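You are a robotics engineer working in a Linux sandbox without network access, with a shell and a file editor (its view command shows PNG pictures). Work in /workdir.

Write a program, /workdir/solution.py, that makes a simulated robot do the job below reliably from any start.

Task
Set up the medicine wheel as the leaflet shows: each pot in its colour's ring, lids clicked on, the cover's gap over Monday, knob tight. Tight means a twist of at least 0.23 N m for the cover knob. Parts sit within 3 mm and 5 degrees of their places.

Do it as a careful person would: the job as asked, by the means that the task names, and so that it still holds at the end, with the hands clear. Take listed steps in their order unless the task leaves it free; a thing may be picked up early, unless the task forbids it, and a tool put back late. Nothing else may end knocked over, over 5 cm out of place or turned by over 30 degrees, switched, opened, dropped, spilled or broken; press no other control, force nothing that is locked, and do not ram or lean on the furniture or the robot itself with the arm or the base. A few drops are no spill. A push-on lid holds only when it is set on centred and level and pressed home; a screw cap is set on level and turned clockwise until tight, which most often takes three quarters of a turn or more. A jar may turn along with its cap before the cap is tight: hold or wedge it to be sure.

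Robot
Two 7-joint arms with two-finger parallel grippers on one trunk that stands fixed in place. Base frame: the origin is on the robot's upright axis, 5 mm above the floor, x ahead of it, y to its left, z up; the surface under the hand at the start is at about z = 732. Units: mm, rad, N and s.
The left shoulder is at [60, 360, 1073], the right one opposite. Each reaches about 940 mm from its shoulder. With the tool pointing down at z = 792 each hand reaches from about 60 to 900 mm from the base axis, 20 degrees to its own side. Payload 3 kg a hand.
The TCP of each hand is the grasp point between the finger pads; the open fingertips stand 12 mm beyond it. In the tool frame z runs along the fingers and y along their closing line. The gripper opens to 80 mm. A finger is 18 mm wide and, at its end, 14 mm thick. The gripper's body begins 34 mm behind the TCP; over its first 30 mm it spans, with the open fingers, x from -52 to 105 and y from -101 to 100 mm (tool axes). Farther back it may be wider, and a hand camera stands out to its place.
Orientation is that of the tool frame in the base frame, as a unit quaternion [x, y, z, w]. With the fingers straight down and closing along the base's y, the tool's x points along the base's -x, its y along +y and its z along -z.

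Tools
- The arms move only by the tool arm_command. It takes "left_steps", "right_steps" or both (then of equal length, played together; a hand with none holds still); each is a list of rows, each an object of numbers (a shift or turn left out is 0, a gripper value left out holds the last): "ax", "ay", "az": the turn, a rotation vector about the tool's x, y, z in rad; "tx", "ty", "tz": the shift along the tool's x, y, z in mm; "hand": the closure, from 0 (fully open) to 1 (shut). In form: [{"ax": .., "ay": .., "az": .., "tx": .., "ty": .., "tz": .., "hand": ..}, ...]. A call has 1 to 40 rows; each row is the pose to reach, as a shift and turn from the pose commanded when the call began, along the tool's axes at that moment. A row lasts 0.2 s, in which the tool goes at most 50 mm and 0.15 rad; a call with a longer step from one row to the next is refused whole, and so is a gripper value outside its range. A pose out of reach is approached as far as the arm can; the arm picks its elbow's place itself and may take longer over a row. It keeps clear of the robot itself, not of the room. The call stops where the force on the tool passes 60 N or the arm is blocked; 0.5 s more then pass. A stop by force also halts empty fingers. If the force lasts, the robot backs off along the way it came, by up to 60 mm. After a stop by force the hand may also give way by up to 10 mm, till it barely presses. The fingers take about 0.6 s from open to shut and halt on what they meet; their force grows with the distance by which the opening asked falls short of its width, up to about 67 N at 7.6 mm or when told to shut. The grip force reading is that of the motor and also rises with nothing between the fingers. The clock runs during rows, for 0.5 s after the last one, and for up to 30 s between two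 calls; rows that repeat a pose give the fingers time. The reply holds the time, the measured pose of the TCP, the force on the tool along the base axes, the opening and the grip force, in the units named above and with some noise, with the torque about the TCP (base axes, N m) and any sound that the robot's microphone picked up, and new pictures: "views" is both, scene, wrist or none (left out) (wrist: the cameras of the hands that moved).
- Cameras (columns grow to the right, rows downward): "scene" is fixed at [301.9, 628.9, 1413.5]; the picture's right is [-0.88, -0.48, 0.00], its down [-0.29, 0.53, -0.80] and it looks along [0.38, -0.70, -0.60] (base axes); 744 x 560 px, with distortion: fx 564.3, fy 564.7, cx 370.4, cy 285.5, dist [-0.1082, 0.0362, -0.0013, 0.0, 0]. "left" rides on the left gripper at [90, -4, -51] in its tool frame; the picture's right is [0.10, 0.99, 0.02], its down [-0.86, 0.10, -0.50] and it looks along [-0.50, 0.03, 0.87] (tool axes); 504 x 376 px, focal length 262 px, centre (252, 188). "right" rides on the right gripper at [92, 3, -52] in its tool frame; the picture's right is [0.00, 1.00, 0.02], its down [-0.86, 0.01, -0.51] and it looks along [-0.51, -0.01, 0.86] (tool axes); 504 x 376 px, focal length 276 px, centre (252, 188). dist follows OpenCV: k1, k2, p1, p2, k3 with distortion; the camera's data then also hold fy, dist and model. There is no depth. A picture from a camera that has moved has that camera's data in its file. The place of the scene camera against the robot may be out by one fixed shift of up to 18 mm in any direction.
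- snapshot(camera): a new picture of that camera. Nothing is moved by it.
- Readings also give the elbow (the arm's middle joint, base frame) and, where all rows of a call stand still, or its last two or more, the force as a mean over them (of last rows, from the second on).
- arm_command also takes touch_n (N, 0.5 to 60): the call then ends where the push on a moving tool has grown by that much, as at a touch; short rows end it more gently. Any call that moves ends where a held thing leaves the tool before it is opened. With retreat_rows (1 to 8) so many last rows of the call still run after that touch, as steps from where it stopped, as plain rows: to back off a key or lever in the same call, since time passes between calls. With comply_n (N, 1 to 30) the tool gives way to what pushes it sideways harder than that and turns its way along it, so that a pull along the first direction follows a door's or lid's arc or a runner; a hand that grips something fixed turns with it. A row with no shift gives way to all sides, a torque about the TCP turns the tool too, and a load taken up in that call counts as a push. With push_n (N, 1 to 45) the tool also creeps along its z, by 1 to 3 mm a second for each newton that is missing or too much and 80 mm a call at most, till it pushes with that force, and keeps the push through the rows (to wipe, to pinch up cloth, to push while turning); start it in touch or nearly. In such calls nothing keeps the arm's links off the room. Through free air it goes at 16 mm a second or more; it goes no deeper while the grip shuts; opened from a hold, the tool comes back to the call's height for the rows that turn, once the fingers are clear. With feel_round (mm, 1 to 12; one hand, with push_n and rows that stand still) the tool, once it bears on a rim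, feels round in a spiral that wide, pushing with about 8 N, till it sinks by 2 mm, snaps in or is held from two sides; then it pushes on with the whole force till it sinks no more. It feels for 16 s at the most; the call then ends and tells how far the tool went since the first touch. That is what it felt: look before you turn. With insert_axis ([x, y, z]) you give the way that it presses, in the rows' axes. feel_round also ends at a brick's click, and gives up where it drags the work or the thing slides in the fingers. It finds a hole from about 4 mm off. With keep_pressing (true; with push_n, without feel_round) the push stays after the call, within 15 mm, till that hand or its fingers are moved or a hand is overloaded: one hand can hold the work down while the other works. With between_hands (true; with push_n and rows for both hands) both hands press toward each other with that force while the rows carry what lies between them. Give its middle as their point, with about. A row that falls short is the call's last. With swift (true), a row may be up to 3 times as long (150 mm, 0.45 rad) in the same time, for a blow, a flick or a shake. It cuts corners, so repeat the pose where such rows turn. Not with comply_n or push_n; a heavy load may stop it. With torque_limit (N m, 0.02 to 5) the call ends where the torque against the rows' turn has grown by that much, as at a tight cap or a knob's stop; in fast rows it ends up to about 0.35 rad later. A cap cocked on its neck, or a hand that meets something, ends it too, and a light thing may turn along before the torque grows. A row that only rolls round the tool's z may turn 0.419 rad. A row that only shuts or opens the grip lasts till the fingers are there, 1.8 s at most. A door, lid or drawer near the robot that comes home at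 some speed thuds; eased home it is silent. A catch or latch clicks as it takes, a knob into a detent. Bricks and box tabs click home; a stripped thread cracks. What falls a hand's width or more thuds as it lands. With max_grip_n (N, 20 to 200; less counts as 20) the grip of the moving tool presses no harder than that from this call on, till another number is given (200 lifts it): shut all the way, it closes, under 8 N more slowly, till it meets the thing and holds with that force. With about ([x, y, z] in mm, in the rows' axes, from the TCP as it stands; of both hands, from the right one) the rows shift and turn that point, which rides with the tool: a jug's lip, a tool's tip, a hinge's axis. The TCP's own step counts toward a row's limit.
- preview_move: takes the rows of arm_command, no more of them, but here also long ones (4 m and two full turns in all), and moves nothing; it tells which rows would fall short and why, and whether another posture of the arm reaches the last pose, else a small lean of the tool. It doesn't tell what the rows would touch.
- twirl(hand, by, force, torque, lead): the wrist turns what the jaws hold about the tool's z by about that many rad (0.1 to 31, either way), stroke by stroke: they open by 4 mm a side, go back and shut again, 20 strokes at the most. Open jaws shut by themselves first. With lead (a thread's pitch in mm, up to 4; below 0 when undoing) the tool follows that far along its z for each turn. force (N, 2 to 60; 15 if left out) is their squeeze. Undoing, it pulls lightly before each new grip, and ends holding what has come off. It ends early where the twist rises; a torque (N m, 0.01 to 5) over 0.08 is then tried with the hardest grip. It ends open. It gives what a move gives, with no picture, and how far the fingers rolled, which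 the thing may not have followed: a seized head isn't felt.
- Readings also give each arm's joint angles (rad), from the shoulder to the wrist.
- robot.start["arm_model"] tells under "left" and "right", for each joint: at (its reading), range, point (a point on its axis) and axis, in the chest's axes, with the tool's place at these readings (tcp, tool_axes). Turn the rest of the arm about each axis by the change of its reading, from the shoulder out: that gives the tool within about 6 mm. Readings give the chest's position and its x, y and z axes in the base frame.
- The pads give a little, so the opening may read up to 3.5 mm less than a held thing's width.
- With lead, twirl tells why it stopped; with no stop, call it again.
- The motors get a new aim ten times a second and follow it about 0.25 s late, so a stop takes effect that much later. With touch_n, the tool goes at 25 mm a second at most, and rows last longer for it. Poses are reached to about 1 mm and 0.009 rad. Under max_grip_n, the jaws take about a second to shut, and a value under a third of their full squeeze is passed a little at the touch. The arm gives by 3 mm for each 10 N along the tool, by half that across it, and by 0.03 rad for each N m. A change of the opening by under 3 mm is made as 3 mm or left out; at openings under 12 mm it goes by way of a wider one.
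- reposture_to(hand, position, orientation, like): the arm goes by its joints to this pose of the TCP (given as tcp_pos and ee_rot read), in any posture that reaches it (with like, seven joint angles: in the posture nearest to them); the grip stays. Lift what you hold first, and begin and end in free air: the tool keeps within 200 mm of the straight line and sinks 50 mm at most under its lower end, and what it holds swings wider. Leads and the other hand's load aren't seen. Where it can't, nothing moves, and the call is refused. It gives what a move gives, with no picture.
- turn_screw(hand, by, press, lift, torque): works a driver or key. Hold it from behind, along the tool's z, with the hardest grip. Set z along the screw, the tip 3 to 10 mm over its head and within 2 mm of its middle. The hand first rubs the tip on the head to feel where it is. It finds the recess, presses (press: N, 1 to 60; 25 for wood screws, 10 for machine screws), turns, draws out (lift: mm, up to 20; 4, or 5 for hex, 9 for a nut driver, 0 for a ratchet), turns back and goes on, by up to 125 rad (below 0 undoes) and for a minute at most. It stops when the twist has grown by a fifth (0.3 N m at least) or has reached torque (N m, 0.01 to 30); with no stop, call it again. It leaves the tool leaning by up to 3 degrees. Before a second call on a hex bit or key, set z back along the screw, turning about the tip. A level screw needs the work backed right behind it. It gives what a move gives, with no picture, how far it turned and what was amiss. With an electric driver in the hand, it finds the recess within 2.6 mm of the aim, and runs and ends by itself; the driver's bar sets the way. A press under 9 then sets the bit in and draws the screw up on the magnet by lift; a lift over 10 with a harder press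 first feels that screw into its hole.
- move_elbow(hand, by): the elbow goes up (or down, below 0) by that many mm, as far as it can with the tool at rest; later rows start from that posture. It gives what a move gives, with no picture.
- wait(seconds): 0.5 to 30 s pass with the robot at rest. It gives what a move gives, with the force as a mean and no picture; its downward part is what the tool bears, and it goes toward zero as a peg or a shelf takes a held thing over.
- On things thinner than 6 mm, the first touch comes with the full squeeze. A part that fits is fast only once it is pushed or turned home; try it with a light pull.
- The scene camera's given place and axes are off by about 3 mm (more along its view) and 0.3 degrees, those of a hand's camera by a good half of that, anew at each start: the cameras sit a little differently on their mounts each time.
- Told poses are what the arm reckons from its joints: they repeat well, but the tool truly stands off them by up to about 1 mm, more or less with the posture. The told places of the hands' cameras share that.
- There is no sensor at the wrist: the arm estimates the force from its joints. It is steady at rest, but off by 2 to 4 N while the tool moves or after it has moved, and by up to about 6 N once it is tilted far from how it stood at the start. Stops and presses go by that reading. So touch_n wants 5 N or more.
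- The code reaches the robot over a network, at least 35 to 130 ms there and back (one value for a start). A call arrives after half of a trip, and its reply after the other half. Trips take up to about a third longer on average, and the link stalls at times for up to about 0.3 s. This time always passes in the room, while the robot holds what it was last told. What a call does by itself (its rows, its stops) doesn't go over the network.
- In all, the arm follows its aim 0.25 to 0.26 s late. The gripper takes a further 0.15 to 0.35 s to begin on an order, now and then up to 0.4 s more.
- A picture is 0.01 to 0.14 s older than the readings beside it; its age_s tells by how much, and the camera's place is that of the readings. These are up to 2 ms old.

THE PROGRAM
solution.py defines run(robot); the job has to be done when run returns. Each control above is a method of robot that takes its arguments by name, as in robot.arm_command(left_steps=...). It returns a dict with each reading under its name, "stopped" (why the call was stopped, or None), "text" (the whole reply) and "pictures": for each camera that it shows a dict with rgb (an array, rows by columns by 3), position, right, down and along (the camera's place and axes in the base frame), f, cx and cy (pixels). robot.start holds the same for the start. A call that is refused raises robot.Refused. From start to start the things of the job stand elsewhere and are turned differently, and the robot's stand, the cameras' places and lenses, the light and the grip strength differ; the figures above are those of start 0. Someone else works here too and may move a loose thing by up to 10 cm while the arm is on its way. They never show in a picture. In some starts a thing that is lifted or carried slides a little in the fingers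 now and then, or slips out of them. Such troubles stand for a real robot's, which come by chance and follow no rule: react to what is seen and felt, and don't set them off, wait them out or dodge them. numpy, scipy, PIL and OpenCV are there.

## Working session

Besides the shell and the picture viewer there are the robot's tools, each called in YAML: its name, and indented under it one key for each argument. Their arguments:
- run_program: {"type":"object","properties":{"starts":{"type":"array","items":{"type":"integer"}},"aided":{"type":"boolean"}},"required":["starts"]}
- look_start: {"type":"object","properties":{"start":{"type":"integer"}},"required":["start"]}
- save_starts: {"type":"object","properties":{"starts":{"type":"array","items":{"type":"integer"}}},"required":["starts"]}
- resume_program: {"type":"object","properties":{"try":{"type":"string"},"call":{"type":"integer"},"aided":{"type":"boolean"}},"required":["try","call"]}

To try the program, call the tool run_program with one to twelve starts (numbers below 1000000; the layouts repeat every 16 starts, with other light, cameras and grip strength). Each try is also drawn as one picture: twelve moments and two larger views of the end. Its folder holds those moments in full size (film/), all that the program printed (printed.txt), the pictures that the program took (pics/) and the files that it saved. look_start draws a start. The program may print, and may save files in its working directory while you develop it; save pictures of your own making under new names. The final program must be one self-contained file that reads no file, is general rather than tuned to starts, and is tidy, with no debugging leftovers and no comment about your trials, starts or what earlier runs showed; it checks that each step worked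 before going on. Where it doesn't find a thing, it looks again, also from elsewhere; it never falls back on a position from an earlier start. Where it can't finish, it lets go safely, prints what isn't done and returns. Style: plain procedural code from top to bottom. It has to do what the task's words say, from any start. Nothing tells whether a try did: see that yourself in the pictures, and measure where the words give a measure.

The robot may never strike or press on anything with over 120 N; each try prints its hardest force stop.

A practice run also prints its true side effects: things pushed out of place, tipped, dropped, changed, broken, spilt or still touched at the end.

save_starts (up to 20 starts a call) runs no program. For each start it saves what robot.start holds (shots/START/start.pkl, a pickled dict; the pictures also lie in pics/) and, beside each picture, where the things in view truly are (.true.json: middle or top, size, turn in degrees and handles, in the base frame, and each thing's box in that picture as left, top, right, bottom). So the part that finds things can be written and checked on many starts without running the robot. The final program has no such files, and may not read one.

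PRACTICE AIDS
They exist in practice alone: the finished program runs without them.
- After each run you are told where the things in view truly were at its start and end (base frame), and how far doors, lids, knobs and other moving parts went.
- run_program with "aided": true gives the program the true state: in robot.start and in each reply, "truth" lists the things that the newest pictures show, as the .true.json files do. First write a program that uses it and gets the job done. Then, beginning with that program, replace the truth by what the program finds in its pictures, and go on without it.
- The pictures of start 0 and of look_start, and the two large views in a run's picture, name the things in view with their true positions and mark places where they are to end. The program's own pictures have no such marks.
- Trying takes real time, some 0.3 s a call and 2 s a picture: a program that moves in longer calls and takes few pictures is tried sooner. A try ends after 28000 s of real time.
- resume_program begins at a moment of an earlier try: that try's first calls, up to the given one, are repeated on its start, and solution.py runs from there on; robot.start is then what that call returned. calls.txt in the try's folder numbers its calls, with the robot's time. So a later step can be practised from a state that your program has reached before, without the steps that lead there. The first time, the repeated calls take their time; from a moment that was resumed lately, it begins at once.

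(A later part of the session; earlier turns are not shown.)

```bash
cd /workdir; grep -E 'calibrate|post top' runs/018_start108/log.txt | cut -c1-200; sed -n '/EXAMINE orange/,/SET DOWN orange/p' runs/018_start108/log.txt | cut -c1-150; grep -E 'PLAN|insert|FELT|sits' runs/018_start108/log.txt | sed -E 's/^\[[^]]*\] //; s/ +/ /g' | awk '/^PLAN/{printf "\n"} {printf "%s | ", substr($0,1,105)}' | cut -c1-230 | tail -20
```

```text
[107s c89 v53] calibrate left [622.06 112.57 177.51 622.12 112.69 177.55   1.04  -0.4    0.62  -1.96   0.04   0.02  -0.03] [0.86 0.87 0.86 0.84 0.9 ]
[113s c92 v53] post top 773.8 94.6
[113s c92 v53] calibrate left [622.06 112.56 177.52 622.02 112.67 177.56   1.05  -0.51   0.67  -2.79   0.06   0.04  -0.03] [0.87 0.86 0.87 0.86 0.91]
[151s c108 v58] calibrate right [622.54 112.56 177.55 622.87 112.82 177.58   1.05  -2.35  -0.72   0.76   0.04   0.1    0.16] [0.9  0.85 0.88 0.83 0.87]
[206s c135 v69] EXAMINE orange [461.71  98.7   17.71] [-0.    0.01  1.  ] 0.98
[206s c135 v69] PLAN orange pot orange right [461.71  98.7  709.51   7.     0.  ] [584.58 164.57 723.44   5.55   0.  ] 1.16 None
[213s c137 v70] part orange [461.85  98.89 679.7 ] 219.0 0.9
[214s c139 v71] part orange [461.64  99.19 679.7 ] 219.0 1.0
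[219s c143 v72] hold orange [ 0.63 -0.   30.1   0.  ]  0.0 -1.02
[222s c146 v73] wheel [622.05 112.95 679.87] 177.56 0.92
[222s c146 v73] slide orange 0.5 0.94 0.94
[224s c148 v74] wheel [622.22 113.52 679.76] 177.72 0.86
[227s c150 v74] insert orange 4.76 [1.3 0.8 0.4]
[230s c151 v74] circled 0.0 [ 1.5 -0.2  5.3]
[232s c153 v74] FELT orange 1.3 4.56
[235s c154 v74] circled 0.0 [ 0.3 -1.8  5.6]
[237s c156 v74] FELT orange 2.2 4.56
[240s c157 v74] circled 0.0 [ 1.3 -0.6  3.3]
[242s c159 v74] FELT orange 3.2 4.66
[242s c159 v74] SET DOWN orange [450.  105.  700.3   4.    0. ] 0.23 [ 0.63 -0.   30.1   0.  ]
PLAN orange pot orange right [455.97 96.33 709.55 8. 0. ] [584.58 164.57 723.44 5.55 0. ] 1.15 None | 
PLAN orange pot orange right [461.71 98.7 709.51 7. 0. ] [584.58 164.57 723.44 5.55 0. ] 1.16 None | insert orange 4.76 [1.3 0.8 0.4] | FELT orange 1.3 4.56 | FELT orange 2.2 4.56 | FELT orange 3.2 4.66 | 
PLAN orange pot orange right [450. 105. 709.55 8.35 0. ] [583.85 165.39 723.48 5.72 0. ] 1.16 None | insert orange 0.1 [-0.1 -0.8 -0.2] | sits orange [-0.45 0.35 -0. ] 0.57 35.97 | 
PLAN purple pot purple right [382.81 284.72 709.55 40. 0. ] [633.99 50.51 723.55 41.76 0. ] 1.08 None | insert purple 8.06 [ 1.8 -1.5 0.4] | FELT purple 1.3 0.06 | sits purple [ 0.9 -0.2 -0. ] 0.55 -175.69 | 
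PLAN red pot red left [635.47 417.86 709.55 40. 0. ] [557.75 116.1 723.51 41.77 0. ] 1.84 None | insert red 8.07 [ 0.6 -0.5 0.7] | FELT red 1.3 0.27 | sits red [ 0.75 0.42 -0. ] 0.62 -176.0 | 
PLAN pink pot pink left [786.34 508.09 709.55 -48. 0. ] [579.33 65.23 722.85 -14.31 0. ] 1.86 None | insert pink 8.34 [ 0.8 0.4 -0.4] | FELT pink 1.3 0.04 | sits pink [ 0.99 -0.11 0. ] 0.52 -143.83 | 
PLAN green pot green left [518.22 224.5 709.55 -44. 0. ] [680.83 139.3 722.86 -38.14 0. ] 1.21 None | insert green 0.12 [-0.2 0.6 -0.6] | sits green [-0.13 -0.24 -0. ] 0.57 -171.96 | 
PLAN yellow pot yellow left [723.72 395.71 709.55 -4. 0. ] [639.21 175.82 722.87 -42.18 0. ] 1.64 None | insert yellow 0.13 [-0.4 0.2 1.1] | sits yellow [ 0.52 -0.44 -0. ] 0.69 144.62 | 
PLAN blue pot blue left [763.5 148.57 710.69 0. 8. ] [ 679.02 83.88 724.05 -142.22 8. ] 10.48 None | insert blue 0.71 [ 0. -0.3 0.1] | sits blue [-0.58 -0.12 -0. ] 0.57 40.32 | 
PLAN lid red left [ 385.53 -148.91 693.89 -64. 0. ] [558.26 115.8 736.71 -62.21 0. ] 1.34 None | insert lid 0.01 [0. 0.4 0.8] | sits lid [0.36 0.03 0. ] 0.78 -176.2 | 
PLAN lid orange left [ 526.12 -132.16 693.89 -112. 0. ] [ 583.32 165.46 736.7 -114.16 0. ] 1.56 None | insert lid 4.02 [1. 0.3 0.1] | FELT lid 1.3 0.22 | sits lid [ 0.38 -0.13 0. ] 0.94 -179.47 | 
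PLAN lid pink left [677.1 272.61 693.89 -64. 0. ] [579.82 65.11 736.59 -70.16 0. ] 1.48 None | insert lid 0.01 [0.3 0.7 1.9] | sits lid [ 0.46 0.98 -0. ] 0.75 175.62 | 
PLAN lid yellow left [696.76 -39.95 693.89 -16. 0. ] [638.37 176.08 736.63 13.91 0. ] 1.47 None | insert lid -0.39 [-0.3 0.4 0.3] | sits lid [ 0.24 -0.14 -0. ] 0.84 -148.14 | 
PLAN lid purple left [638.03 -58.26 693.89 -32. 0. ] [634.33 50.54 736.66 -18.12 0. ] 1.28 None | insert lid -0.17 [0.4 1.2 0.4] | sits lid [-0.14 -0.66 0. ] 0.78 -164.14 | 
PLAN lid blue right [ 704.16 -368.03 693.89 31.99 0. ] [679.25 83.43 736.62 33.83 0. ] 1.73 None | insert lid -0.52 [ 0.6 -1. -0.7] | sits lid [-0.61 -0.14 0. ] 0.84 -175.52 | 
PLAN lid green left [ 688.4 -176.42 696.5 -200.01 -24. ] [682.24 139.4 739.73 -49.91 -24. ] 8.05 None | insert lid 2.18 [0.1 0. 0.6] | sits lid [0.49 0.05 0. ] 0.84 -27.43 | 
PLAN sleeve None left [544.01 336.6 721.04 -12. 0. ] [622.7 113.75 734.3 -10.47 0. ] 0.88 None | insert sleeve 0.07 [2.2 0.1 0.8] | sits sleeve [ 0.26 -0.03 0. ] 0.76 -176.56 | 
PLAN cover None right [ 815.91 -176.76 697.54 -66.16 0. ] [622.09 113.61 753.74 113.87 0. ] 3.84 None | insert cover 0.8 [ 1.7 -1.4 -2. ] | sits cover [-0.26 -0.18 0. ] 0.75 3.47 | sits cover [-0.87 0.2 0. ] 0.69 4.35 | sits cover
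PLAN washer None right [822.71 -59.57 695.67 24. 24. ] [623.08 113.41 770.28 22.81 24. ] 9.65 None | insert washer 18.61 [-0.4 -1. -0.9] | FELT washer 1.3 6.11 | FELT washer 2.2 -0.39 | sits washer [0.79 0.09 0. ] 0.73 -179.81 | 
PLAN knob None right [ 574.16 -210.37 693.89 28. 0. ] [624.16 114.38 784.33 26.73 0. ] 0.35 None | insert knob 0.88 [ 1.3 -0.3 -2.5] | sits knob [ 0.27 -0.41 0. ] 0.88 24.78 | sits cover [-0.35 0.44 0. ] 0.63 -0.15 | 
```

```bash
cd /workdir && cat dev/build.sh && wc -l dev/src/* && cat dev/src/a_head.py
```

```text
#!/bin/bash
# build.sh      -> debug build;  build.sh final -> without trace lines
cd /workdir/dev/src
if [ "$1" = final ]; then cat [a-y]_*.py | grep -v '^ *trace(' > /workdir/solution.py; else cat [a-z]_*.py > /workdir/solution.py; fi
python3 -m py_compile /workdir/solution.py && wc -l /workdir/solution.py
   52 dev/src/a_head.py
  533 dev/src/b_vision.py
  208 dev/src/c_plan.py
  156 dev/src/d_motion.py
  579 dev/src/e_job.py
   42 dev/src/z_debug.py
 1570 total
"""Set up the medicine wheel: pots, lids, sleeve, cover, washer and knob, in the leaflet's order.

Lengths are in mm and angles in degrees, in the robot's base frame unless said otherwise.
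"""
import itertools
import re

import cv2
import numpy as np
from scipy import ndimage
from scipy.optimize import least_squares, linear_sum_assignment
from scipy.spatial.distance import cdist
from scipy.spatial.transform import Rotation

# The rings run clockwise from Monday, which is red.
DAYS = ['red', 'orange', 'yellow', 'green', 'blue', 'purple', 'pink']
HUE = dict(red=358, orange=23, yellow=48, green=126, blue=225, purple=268, pink=334, cover=181, washer=43)

# The kit's proportions as (radius, height). Its scale in width and in height is measured on the spot.
SHAPE = dict(wheel=(104.4, 13.3), ring=(21.2, 23.8), post=(4.0, 90.6), lid=(19.6, 11.3), sleeve=(13.7, 41.0),
             cover=(84.3, 3.0), hub=(16.7, 17.0), washer=(12.6, 7.8), knob=(17.7, 18.0),
             **{day: (16.75, 34.0) for day in DAYS})
RING_CIRCLE = 61.6
HALF_GAP = 25.3
PITCH = 1.25
# The twist in N m that counts as tight: the 0.23 asked for, and a margin for the arm's rough reading.
TIGHT = 0.43
# Height of a part's foot over the table where it first meets its seat, and where it comes to rest.
SEAT = dict(lid=(47.3, 41.5), sleeve=(90.6, 13.3), cover=(90.6, 54.3), washer=(90.6, 71.3), knob=(90.6, 86.6),
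            **{day: (23.8, 13.3) for day in DAYS})
# Height of the fingertips over the foot of a part that they hold.
TIPS = dict(lid=2.0, sleeve=28.0, cover=5.5, washer=1.2, knob=2.0, **{day: 17.0 for day in DAYS})

# Boxes (least and most x, y and z in the tool's frame) round one half of the hand; a finger's y counts from its pad.
FINGER = [(-9, 9, 0, 14, 2, 12), (-9, 9, 0, 15, -8, 2), (-10.5, 10.5, 0, 21, -20, -8), (-10.5, 10.5, 0, 27, -34, -20)]
BODY = [(-19, 19, 0, 102, -60, -34), (-32, 32, 0, 104, -100, -60), (-53, -19, 0, 32, -100, -44), (32, 70, 0, 25, -100, -55),
        (70, 115, 0, 35, -90, -36), (-85, 85, 0, 55, -140, -100), (-62, 62, 0, 62, -270, -140)]

SIDE = dict(left=1, right=-1)
TILTS = (0, 8, -8, 16, -16, 24, -24, 32, -32, -40, -46)
TILT_RANGE = (-64, 28)
REACH = 713.0
RISKY = 20.0
STATIONS = [(450, -145, 0), (580, -260, 0), (610, -30, 0), (580, 200, 0), (450, 85, 0), (320, 200, -8), (310, -30, -8),
            (320, -260, -8)]
UP = np.array([0.0, 0.0, 1.0])
LIGHT = np.full(3, 1 / 3)

# What is known so far of the robot and of the things on the table.
world = {}
```

```bash
cd /workdir && cat dev/src/e_job.py
```

```text
# ---------------------------------------------------------------- getting to know the table

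def start_up(robot):
    world.clear()
    world.update(robot=robot, reply=robot.start, clicked=False, busy=None, parts=[], scale=np.ones(2),
                 mount={hand: np.zeros(6) for hand in SIDE})
    for hand in SIDE:
        world[hand] = dict(pose=np.zeros(5), opening=80.0, load=None)
        follow_reading(hand, 1)
    level = np.mean([world[hand]['pose'][2] for hand in SIDE])
    world.update(high=level + 100, table=level - 330)
    move_hands({hand: [at_height(world[hand]['pose'], world['high'])] for hand in SIDE})


def look_from_above(x, y, tilt):
    """Both hands take a view from high up, one to each side of this place."""
    move_hands({hand: [np.array([x, y + 260 * side, world['high'], 0, tilt])] for hand, side in SIDE.items()})
    return [look(hand) for hand in SIDE]


def survey():
    """Find the wheel, the parts and whatever else stands on the table, and calibrate both hands."""
    views, spare, points = [], [], []
    for x, y, tilt in STATIONS:
        beside, here, ahead = (look_from_above(x + dx, y + dy, tilt) for dx, dy in ((0, 60), (0, 0), (60, 0)))
        views += here
        spare += beside + ahead
        points += map(solid_points, here, beside, ahead)
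    if not (find_wheel(views) or find_wheel(spare)):
        raise RuntimeError('the wheel was not found')
    missing = find_parts(views) and find_parts(views + spare)
    if len(missing) > 9:
        raise RuntimeError('most parts were not found')
    map_obstacles(np.vstack(points))
    world['area'] = cv2.convexHull(np.float32([part['place'][:2] for part in world['parts']]))
    nearer, farther = sorted(SIDE, key=lambda hand: apart(shoulder(hand), world['wheel']))
    measure_up(nearer, True)
    measure_up(farther, False)
    for part in world['parts']:
        part['place'], part['yaw'] = fit_part(part['views'], part['kind'], on_table(part['place']), part['yaw'], (4, 3, 2))
    for kind in missing:
        world['parts'].append(dict(kind=kind, place=world['wheel'], yaw=0.0, seated=False, day=None))
        find_again(world['parts'][-1])
    map_obstacles(np.vstack(points))


def feel_height(hand, point):
    """Touch what lies at about this point with the end of one finger. Returns its height, or None."""
    pose, cost = best_stance(hand, point, 0)
    pose[:3] += 6 * heading(pose[3] + 90)
    world[hand]['opening'] = 0.0
    if cost > RISKY or not travel(hand, at_height(pose, pose[2] + 18)):
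        return None
    z = lower(hand, pose[2] - 24)
    move(hand, at_height(pose, pose[2] + 18))
    world[hand]['opening'] = 80.0
    return z - tip_drop(pose[4]) if pose[2] - 19 < z < pose[2] + 16 else None


def look_at(hand, point, twist, height, back=-15):
    """Look at a point from this high up and this far back, with the hand at this twist, or as nearly as the arm can."""
    outward = bearing(point - shoulder(hand))
    yaw = outward + SIDE[hand] * twist
    for nearer, higher in itertools.product(sorted(range(-150, 300, 15), key=abs), range(0, 240, 40)):
        tips = point - back * heading(yaw) - nearer * heading(outward) + (height + higher - 12) * UP
        poses, costs = stances(hand, tips, 0, 80, np.array([yaw]))
        if costs[0] < 3:
            travel(hand, poses[0])
            break
    return look(hand)


def calibrate(hand, views, with_width):
    """Fit the wheel and the camera's seat on its bracket to close views from several sides and to the survey's."""
    def draw(n, view):
        x, y, monday = n[:3] if any(view is close for close in views) else n[3:6]
        return drawn(view, 'wheel', on_table([x, y]), rotation(monday), n[7:], n[6])

    distant, surveyed = world['overview']
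    numbers = fit(views + [view for view in distant if view['hand'] == hand], draw,
                  [*world['wheel'][:2], world['monday'], *surveyed, world['scale'][0], *world['mount'][hand]],
                  [10] * 6 + [0.1 if with_width else 1e-5, 1, 1, 2, 0.1, 0.1, 0.1], (14, 10, 7, 4, 3, 2, 1.5))
    before = world['mount'][hand], world['scale'][0]
    world['mount'][hand], world['scale'][0] = numbers[7:], numbers[6]
    place = on_table(numbers)
    shares = [support(view, 'wheel', place, rotation(numbers[2]), 0.1) for view in views]
    trace('calibrate', hand, numbers, np.array(shares))
    if all(share > 0.62 for share in shares):
        world.update(wheel=place, monday=numbers[2])
        return True
    world['mount'][hand], world['scale'][0] = before
    return False


def measure_up(hand, with_size):
    """Touch the table, and the post for the kit's height, and calibrate the hand's camera on the wheel."""
    engage(hand)
    for attempt in range(4):
        if 'table' not in world[hand]:
            z = feel_height(hand, free_spot(15 + 10 * attempt, np.array([600, 120 * SIDE[hand], 0])))
            if z is None:
                continue
            world['table'] = world[hand]['table'] = z
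        views = [look_at(hand, world['wheel'], twist, height) for twist, height in ((75, 135), (-170, 135), (-85, 135), (0, 230), (0, 135))]
        if not calibrate(hand, views, with_size):
            world['wheel'], world['monday'] = search_wheel(look_at(hand, world['wheel'], 0, 300))
            continue
        top = feel_height(hand, seat_place(None, SHAPE['post'][1])) if with_size else None
        if top is not None:
            world['scale'][1] = (top - world['table']) / SHAPE['post'][1]
            trace('post top', top, top - world['table'])
        if not with_size or top is not None and calibrate(hand, views, with_size):
            return
    raise RuntimeError(f'the {hand} hand could not measure the wheel')


def locate_wheel(hand):
    """Bring the wheel's place up to date, from higher up where need be. Returns the view that showed it."""
    view = look(hand)
    for twist, height in ((0, 260), (-90, 320), (60, 360), (0, 400), (0, 300)):
        if track_wheel(past_load(view)):
            return view
        view = look_at(hand, world['wheel'], twist, height)
    raise RuntimeError('the wheel is not to be seen any more')


# ---------------------------------------------------------------- taking and putting

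def label(part):
    return part['kind'] + ' pot' * (part['kind'] in DAYS)


def holding(hand):
    part = world[hand]['load']
    return part is not None and abs(reading(hand, 'finger_gap') + 1 - part['width']) < 4


def look_round(point, height):
    """Views of a point from four sides, by the hand that is better placed for it."""
    hand = min(SIDE, key=lambda hand: abs(apart(point, shoulder(hand)) - 520) - 120 * (hand == world['busy']))
    engage(hand)
    world[hand]['opening'] = 80.0
    return [look_at(hand, point, twist, height, 0.4 * height - 30) for twist in (-175, -90, -5, 80)]


def find_again(part):
    """Look for a part, which may lie any way up, round where it was last known to be and then all over the table."""
    kind, (radius, height) = part['kind'], size(part['kind'])
    taken = [whereabouts(other) + size(other['kind'])[1] / 2 * UP for other in world['parts'] if other is not part]
    places = [on_table(place) for place in itertools.product((400, 730), (-520, -170, 170, 520))]
    for near in [part['place']] * 3 + sorted(places, key=lambda place: apart(place, part['place'])) * 2:
        centre, axis, score = search_part(look_round(on_table(near), 270), kind, near, 230, taken)
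        trace('SEARCH', kind, centre, axis, score)
        if score > 0.68:
            views = look_round(centre, 95 + 1.3 * radius)
            rough, (centre, axis, score) = centre, search_part(views, kind, centre, 20, taken)
            trace('EXAMINE', kind, centre - world['table'] * UP, top_way(views, kind, centre, axis), score)
            if score > 0.77:
                axis = top_way(views, kind, centre, axis)
                part.update(place=centre - height / 2 * UP, axis=axis, yaw=gap_bearing(views[-2], centre),
                            fallen=axis[2] < 0.99 or centre[2] - height / 2 > world['table'] + 3.5)
                return
            taken += [rough, centre]
    raise RuntimeError(f'the {label(part)} is not to be found')


def held_pose(view, part):
    """Foot and axes of a held part. Its hold is its foot in the tool's frame and the hand's tilt that makes it upright."""
    hold = part['hold']
    return view['tcp'] + view['tool'] @ hold[:3], view['tool'] @ rotation(0, hold[3] - 180) @ rotation(part['spin'])


def past_load(view):
    """The view with what its hand holds masked out."""
    view = dict(view, free=view['free'].copy())
    if part := world[view['hand']]['load']:
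        (foot, turn), (radius, height) = held_pose(view, part), size(part['kind'])
        rim = (radius + 2) * heading(np.arange(0, 360, 10.0))
        mask_out(view, foot + np.vstack([rim - UP, rim + height * UP]) @ turn.T)
    return view


def slide(view, part):
    """How far the held part has slid down in the fingers: where its outline has the most contrast."""
    foot, turn = held_pose(view, part)
    drops, contrast = np.arange(-1, 10, 0.25), []
    for drop in drops:
        pixels, normals, _ = drawn(view, handle(part['kind']), foot - drop * UP, turn)
        inner, outer = sample(view['rgb'], np.stack([pixels + 0.8 * normals, pixels - 0.8 * normals]))
        contrast.append(np.tanh(abs(inner - outer).sum(1) / 20).mean())
    trace('slide', part['kind'], drops[np.argmax(contrast)], max(contrast), max(contrast[:8]))
    return drops[np.argmax(contrast)] if max(contrast) > max(contrast[:8]) + 0.12 else 0.0


def take(hand, part, pose):
    """Grip a loose part in this stance and lift it. Returns whether the hand holds it."""
    kind, arm, planned = part['kind'], world[hand], part['place']
    top = size(handle(kind))[1]
    engage(hand)
    arm['opening'] = grip_width(kind) + 8
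    for z in (cruising_height(hand), world['table'] + top + tip_drop(pose[4]) + 14):
        if z == cruising_height(hand):
            travel(hand, at_height(pose, z))
        else:
            move(hand, at_height(pose, z + 30), at_height(pose, z))
        if not track_part(view := look(hand), part):
            find_again(part)
            return False
        if apart(part['place'], planned) > 5:
            return False
        pose = np.array([*part['place'][:2], *pose[2:]])
    if 'axis' not in part and top_way([view], kind, part['place'] + top / 2 * UP, UP)[2] < 0:
        find_again(part)
        return False
    move(hand, at_height(pose, z - 8))
    floor, tips = world['table'] + tip_drop(pose[4]), TIPS[kind] * world['scale'][1]
    z = lower(hand, floor - 9) if tips < 3 else lower(hand, floor + tips, 4.0)
    if z > floor + max(tips, 1) + 2.5:
        return False
    if tips < 3:
        floor = z
        move(hand, at_height(pose, floor + tips), contact=True)
    grip(hand, 0)
    tcp, tool = measured(hand)
    hold = np.append((np.append(part['place'][:2], floor - tip_drop(pose[4])) - tcp) @ tool * [1, 0, 1], pose[4])
    part.update(hold=hold, width=grip_width(kind), spin=part['yaw'] - bearing(tool[:, 1]) + 90)
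    arm['load'] = part
    trace('hold', kind, hold, look(hand) and '', floor - tip_drop(pose[4]) - world['table'], reading(hand, 'finger_gap') - grip_width(kind))
    if holding(hand):
        move(hand, at_height(pose, pose[2] + 10), at_height(pose, cruising_height(hand)), step=30)
    return still_held(hand)


def still_held(hand):
    """Whether the load is in the fingers. If it is not, open them and find where it lies."""
    arm = world[hand]
    if holding(hand):
        return True
    part = arm['load']
    trace('LOST', part['kind'])
    part['place'] = on_table(arm['pose'])
    release(hand, max(part['width'], reading(hand, 'finger_gap')))
    find_again(part)
    return False


def release(hand, width):
    """Open the fingers a little past this width and draw them up."""
    arm = world[hand]
    arm['load'] = None
    grip(hand, max(arm['opening'], width + 5))
    move(hand, at_height(arm['pose'], arm['pose'][2] + 12), at_height(arm['pose'], cruising_height(hand) + 20), step=25)


def over(foot, part, yaw):
    """The pose at this yaw that has the held part upright with its foot at this point."""
    return np.array([*(foot - rotation(yaw, 180 - part['hold'][3]) @ part['hold'][:3]), yaw, part['hold'][3]])


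def set_down(hand, near):
    """Set the held part on a bare spot of the table, as nearly upright as the hand can turn it."""
    part = world[hand]['load']
    tilt = np.clip(part['hold'][3], *TILT_RANGE)
    lift = max(body_drop(tilt) + 12 - tip_drop(tilt), TIPS[part['kind']] / 2)
    options = [(*best_stance(hand, free_spot(size(part['kind'])[0] + room, place) + lift * UP, part['width'] + 8, [tilt]), room)
               for place, room in ((near, 0), (near, 40), ([600, 250 * SIDE[hand], 0], 60), ([600, 0, 0], 80))]
    pose, cost, _ = min(options, key=lambda option: option[1] + option[2] / 20)
    trace('SET DOWN', part['kind'], pose, cost, part['hold'])
    if cost > 5 * RISKY:
        raise RuntimeError(f'there is no room to set the {label(part)} down')
    travel(hand, at_height(pose, world['table'] + load_extent(hand)[1] + 25))
    if still_held(hand):
        lower(hand, world['table'] + max(body_drop(tilt) + 2, tip_drop(tilt) - 4))
        part.update(place=on_table(pose), yaw=pose[3] + part['spin'])
        release(hand, part['width'] + 3)
        if part['fallen']:
            find_again(part)


def stand_up(part):
    """Take a part from where it fell and set it down again. One that lies upside down comes to lie on its side."""
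    hand, pose, width, upright = plan_righting(part)
    trace('RIGHTING', part['kind'], hand, pose, width, upright)
    engage(hand)
    world[hand]['opening'] = width + 8
    if travel(hand, at_height(pose, cruising_height(hand) + 10)):
        lower(hand, pose[2], 4.0)
        grip(hand, 0)
        part.update(hold=np.array([0, 0, 8 + np.hypot(*size(handle(part['kind'])) * [1, 0.5]), upright]), width=width, spin=0)
        world[hand]['load'] = part
        if holding(hand):
            move(hand, at_height(pose, pose[2] + 15), at_height(pose, cruising_height(hand)), step=15)
        if still_held(hand):
            set_down(hand, part['place'])


def line_up(hand, part, day, yaw):
    """Bring the held part just over its seat, by sight. Returns whether it is there."""
    kind = part['kind']
    for attempt in range(5):
        aimed = seat_place(day, SEAT[kind][0] + 8)
        travel(hand, at_height(over(aimed, part, yaw), cruising_height(hand)))
        if not holding(hand):
            return False
        view = look(hand) if kind == 'cover' else locate_wheel(hand)
        part['hold'][:3] -= slide(view, part) * UP @ view['tool']
        if kind == 'cover' and support(past_load(view), 'wheel', world['wheel'], rotation(world['monday']), 0.03) < 0.3:
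            return False
        if apart(aimed, seat_place(day, 0)) < 5 and apart(aimed, view['tcp']) < 30:
            pose = over(seat_place(day, SEAT[kind][0] + 8), part, yaw)
            move(hand, at_height(pose, pose[2] + 5), pose, step=20)
            if kind == 'cover' or track_wheel(past_load(look(hand))) and apart(aimed, seat_place(day, 0)) < 5:
                move(hand, over(seat_place(day, SEAT[kind][0] + 3), part, yaw))
                return holding(hand)
        pose, cost = best_stance(hand, seat_place(day, SEAT[kind][1] + TIPS[kind]), grip_width(kind) + 5, [part['hold'][3]])
        yaw = pose[3]
        if cost > RISKY:
            break
    return False


def insert(hand, part, day):
    """Lower the lined-up part into its seat, circling lightly where it bears on a rim. Returns whether it is in."""
    kind, pose = part['kind'], world[hand]['pose']
    home = over(seat_place(day, SEAT[kind][1]), part, pose[3])[2]
    if kind == 'sleeve':
        home = max(home, seat_place(None, SHAPE['post'][1])[2] - 31)
    depth = home if kind == 'sleeve' else home - 8
    z = lower(hand, depth, 3.0 if kind in ('sleeve', 'cover') else 2.0)
    trace('insert', kind, z - home, reading(hand, 'wrist_force'))
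    for radius in (1.3, 2.2, 3.2):
        if z < home + 2.5 or not holding(hand):
            break
        circle = [[*(pose[:2] + radius * heading(angle)[:2]), z - 3, *pose[3:]] for angle in np.arange(0, 361, 45.0)]
        move(hand, at_height(pose, z - 3), *np.array(circle), at_height(pose, z - 3), contact=True)
        trace('circled', reading(hand, 'tcp_pos')[2] - z, reading(hand, 'wrist_force'))
        move(hand, at_height(pose, reading(hand, 'tcp_pos')[2]), contact=True)
        z = lower(hand, depth, 3.0)
        trace('FELT', kind, radius, z - home)
    return home - 4 < z < home + 2.5 and holding(hand)


def sits_right(hand, part, day):
    """Look whether the part that was let go sits in its place. Its yaw now counts from Monday."""
    kind, view = part['kind'], locate_wheel(hand)
    seat = seat_place(day, SEAT[kind][1])
    place, yaw = fit_part([view], kind, seat, world['monday'] + part['yaw'], (14, 9) * (kind == 'cover') + (6, 4, 2, 1.5))
    part['yaw'] = wrapped(yaw - world['monday'])
    share = support(view, kind, place, rotation(yaw), 0.3)
    trace('sits', kind, place - seat, share, part['yaw'])
    return share > 0.35 and apart(place, seat) < 3


def press_lid(hand, day):
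    """Press a lid with the shut fingertips, harder and harder, till it clicks."""
    for _ in range(3):
        if world['clicked']:
            return True
        pose, _ = best_stance(hand, seat_place(day, SEAT['lid'][1] + SHAPE['lid'][1]), 0)
        lean = np.radians(pose[4])
        pose[:3] -= heading(pose[3]) * (12 * np.sin(lean) - 8 * np.sign(lean) * np.cos(lean))
        world[hand]['opening'] = 0.0
        travel(hand, at_height(pose, pose[2] + 10))
        z = touched = lower(hand, pose[2] - 10, 3.0)
        idle = reading(hand, 'wrist_force')
        while not world['clicked'] and z > touched - 45 and (spare := 56 - np.linalg.norm(reading(hand, 'wrist_force'))) > 2:
            z -= np.clip(spare / 6, 1, 8)
            if move(hand, at_height(pose, z), step=4.1, contact=True):
                break
        trace('press', day, touched - pose[2], reading(hand, 'tcp_pos') - pose[:3], touched - z, idle, reading(hand, 'wrist_force'), world['clicked'], pose[4])
        move(hand, at_height(pose, touched + 4), step=8, contact=True)
        move(hand, at_height(pose, cruising_height(hand) + 20))
        if not world['clicked']:
            locate_wheel(hand)
    return world['clicked']


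def free_sweep(hand, kind, height, tilt=0):
    """The widest range of yaws, least and greatest, through which the hand can turn a part on the post."""
    poses, costs = stances(hand, seat_place(None, height), tilt, grip_width(kind) + 10)
    order = np.argsort(poses[:, 3])
    runs, count = ndimage.label(costs[order] < 5)
    if not count:
        return None
    yaws = poses[order, 3][runs == 1 + np.bincount(runs)[1:].argmax()]
    return yaws[0], yaws[-1]


def turning_hand(kind, height):
    """Engage the hand that can best turn a part on the post. Returns it and its range of yaws."""
    sweeps = {hand: free_sweep(hand, kind, height) or (0, 0) for hand in SIDE}
    hand = max(SIDE, key=lambda hand: np.ptp(sweeps[hand]) * (1.3 if hand == world['busy'] else 1))
    if np.ptp(sweeps[hand]) < 30:
        raise RuntimeError(f'no hand has room to turn the {kind}')
    engage(hand)
    return hand, *sweeps[hand]


def cover_error(hand, cover):
    """Look down through the cover's gap. Returns how far the cover has to turn to lie over Monday."""
    twist = SIDE[hand] * (world[hand]['pose'][3] - bearing(world['wheel'] - shoulder(hand)))
    look_at(hand, seat_place(DAYS[0], 0), np.clip(twist, -170, 70), 170, 35)
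    sits_right(hand, cover, None)
    return -cover['yaw']


def straddle(hand, kind, height, yaw):
    """Bring the open fingers down beside a part whose foot is at this height on the post. Returns the pose."""
    world[hand]['opening'] = grip_width(kind) + 10
    travel(hand, np.array([*world['wheel'][:2], cruising_height(hand) + 35, yaw, 0]))
    locate_wheel(hand)
    pose = np.array([*(seat_place(None, height + TIPS[kind]) + tip_drop(0) * UP), yaw, 0])
    travel(hand, at_height(pose, pose[2] + 25))
    lower(hand, pose[2], 4.0)
    return pose


def align_cover(cover):
    """Turn the cover till its gap lies over Monday. Each grip is where the last was, or the hub would twist in it."""
    hand = world['busy']
    yaw = world[hand]['pose'][3]
    for attempt in range(8):
        if abs(error := cover_error(hand, cover)) < 1.2 + 0.3 * attempt:
            return
        hand, least, most = turning_hand('cover', SEAT['cover'][1] + TIPS['cover'])
        error = np.clip(error, least - most, most - least)
        yaw = np.clip(yaw, least - min(error, 0), most - max(error, 0))
        pose = straddle(hand, 'cover', SEAT['cover'][1], yaw)
        grip(hand, 0)
        move(hand, pose + [0, 0, 0, error, 0], turn=5, contact=True, torque_limit=0.5)
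        yaw = world[hand]['pose'][3]
        cover['yaw'] += yaw - pose[3]
        release(hand, grip_width('cover'))
    raise RuntimeError("the cover's gap would not stay over Monday")


def bear_down(hand, depth):
    """Aim this far under where the hand is; the arm's give makes about 2 N of each mm. Returns that pose."""
    pose = at_height(world[hand]['pose'], reading(hand, 'tcp_pos')[2] - depth)
    move(hand, pose, contact=True)
    return pose


def screw(hand, yaw, depth):
    """Press on the gripped knob and turn it clockwise to this yaw. Returns whether it resisted."""
    pose = bear_down(hand, depth)
    turn = max(pose[3] - yaw, 1)
    stopped = move(hand, pose - [0, 0, PITCH * turn / 360, turn, 0], contact=True, torque_limit=0.45)
    twist = reading(hand, 'ft_torque')[2]
    trace('stroke', pose[3] - world[hand]['pose'][3], reading(hand, 'tcp_pos'), reading(hand, 'ft_torque'), reading(hand, 'wrist_force'), stopped)
    bear_down(hand, 0)
    return bool(stopped) or twist > TIGHT


def snug(hand, sweep):
    """Hold the wheel down by the gripped knob and turn that on in small steps. Returns whether it got tight."""
    pose, twists, tight = bear_down(hand, 12), np.zeros(2), False
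    for turn in np.arange(3, min(sweep, 60) + 1, 3):
        move(hand, pose - [0, 0, 0, turn, 0], contact=True)
        twists = np.append(twists, reading(hand, 'ft_torque')[2])
        if tight := twists[-3:].mean() > 1.75 * TIGHT or (twists[-10:] > TIGHT).sum() >= 8:
            break
    trace('SNUG', twists[2:], reading(hand, 'wrist_force'), reading(hand, 'tcp_pos') - pose[:3], tight)
    bear_down(hand, 0)
    return tight


def tighten(cover):
    """Screw the knob down stroke by stroke till it is tight on the washer, and see that the cover has kept its place."""
    bottom = SEAT['washer'][1] + SHAPE['washer'][1]
    hand, least, most = turning_hand('knob', bottom + TIPS['knob'])
    height, strokes = SEAT['knob'][1] - 1, 8 + int(12 * 360 / (most - least))
    while height > bottom + 1.5:
        pose, resisted, tight = straddle(hand, 'knob', height, most), False, False
        lowest = pose[2] - (height - bottom) * world['scale'][1]
        while not tight:
            if (strokes := strokes - 1) < 0:
                raise RuntimeError('the knob does not get tight')
            move(hand, np.array([*pose[:3], world[hand]['pose'][3], 0]), pose, turn=20)
            if grip(hand, 0, 60) < grip_width('knob') - 6:
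                raise RuntimeError('the knob is not on the post')
            if resisted:
                resisted, tight = False, snug(hand, most - least)
            else:
                resisted = screw(hand, least, 10)
            grip(hand, grip_width('knob') + 10)
            pose = at_height(pose, max(pose[2] - PITCH * (most - world[hand]['pose'][3]) / 360, lowest))
        release(hand, grip_width('knob'))
        top = feel_height(hand, seat_place(None, bottom + SHAPE['knob'][1]))
        if top is None:
            raise RuntimeError('the knob is not on the post')
        height = (top - world['table']) / world['scale'][1] - SHAPE['knob'][1]
        trace('knob height', height - bottom)
    gap = gap_bearing(look_at(hand, world['wheel'], 0, 200), seat_place(None, SEAT['cover'][1]))
    trace('base turned', wrapped(gap - cover['yaw'] - world['monday']))
    world['monday'] = gap - cover['yaw']
    if abs(cover_error(hand, cover)) > 5:
        raise RuntimeError("the cover's gap has turned off Monday")


def put_on(hand, part, day, yaw):
    """Put the held part in its seat and let go. Returns whether it sits there."""
    kind = part['kind']
    if kind == 'cover' and abs(error := wrapped(world['monday'] - part['spin'] - yaw)) < 4:
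        yaw += error
    if kind == 'knob':
        stroke_end, yaw = free_sweep(hand, kind, SEAT[kind][1], part['hold'][3]) or (yaw, yaw)
    world['clicked'] = False
    if not (line_up(hand, part, day, yaw) and insert(hand, part, day)):
        if still_held(hand):
            set_down(hand, part['place'])
        look_at(world['busy'], world['wheel'], 0, 200)
        locate_wheel(world['busy'])
        return False
    part.update(seated=True, day=day, yaw=wrapped(world[hand]['pose'][3] + part['spin'] - world['monday']))
    if kind == 'knob':
        screw(hand, stroke_end, 7)
    release(hand, part['width'])
    if not sits_right(hand, part, day):
        trace('NOT SITTING')
        part.update(place=(seat := whereabouts(part)), seated=False)
        find_again(part)
        part.update(seated=np.linalg.norm(part['place'] - seat) < 3.5 and part['axis'][2] > 0.99)
        part['yaw'] = wrapped(part['yaw'] - world['monday'] * part['seated'])
        engage(hand)
    if part['seated'] and kind == 'lid' and not press_lid(hand, day):
        part.update(place=whereabouts(part), seated=False)
        find_again(part)
    return part['seated']


def fit_parts(kinds):
    """Put all parts of these kinds on the wheel. Returns the last of them."""
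    while loose := [part for part in world['parts'] if part['kind'] in kinds and not part['seated']]:
        fallen = [part for part in loose if part['fallen']]
        plan = dict(part=fallen[0]) if fallen else plan_next(loose)
        part = plan['part']
        trace('PLAN', label(part), *[plan.get(k) for k in ('day', 'hand', 'take', 'put', 'cost', 'spot')])
        part['tries'] = part.get('tries', 0) + 1
        if part['tries'] > 14:
            raise RuntimeError(f'the {label(part)} could not be fitted')
        if fallen:
            stand_up(part)
        elif take(plan['hand'], part, plan['take']):
            if 'spot' in plan:
                part['relayed'] = True
                set_down(plan['hand'], plan['spot'])
            else:
                put_on(plan['hand'], part, plan['day'], plan['put'][3])
    return part


def withdraw():
    """Set down whatever is still held and take the hands clear of the work."""
    for hand in sorted(SIDE, key=lambda hand: hand != world['busy']):
        try:
            if part := world[hand]['load']:
                part['fallen'], part['hold'][3] = False, np.clip(part['hold'][3], -32, 16)
                set_down(hand, part['place'])
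            park(hand)
        except (RuntimeError, world['robot'].Refused) as trouble:
            print(f'The {hand} hand could not be taken clear: {trouble}.')


def run(robot):
    start_up(robot)
    steps = ['pots', 'lids', 'sleeve', 'cover', 'washer', 'knob']
    try:
        survey()
        while steps:
            part = fit_parts(dict(pots=DAYS, lids=['lid']).get(steps[0], steps[:1]))
            if steps[0] == 'cover':
                align_cover(cover := part)
            if steps[0] == 'knob':
                tighten(cover)
            steps.pop(0)
    except (RuntimeError, robot.Refused) as trouble:
        print(f'Stopped: {trouble}. Not done: {", ".join(steps)}.')
    withdraw()
```

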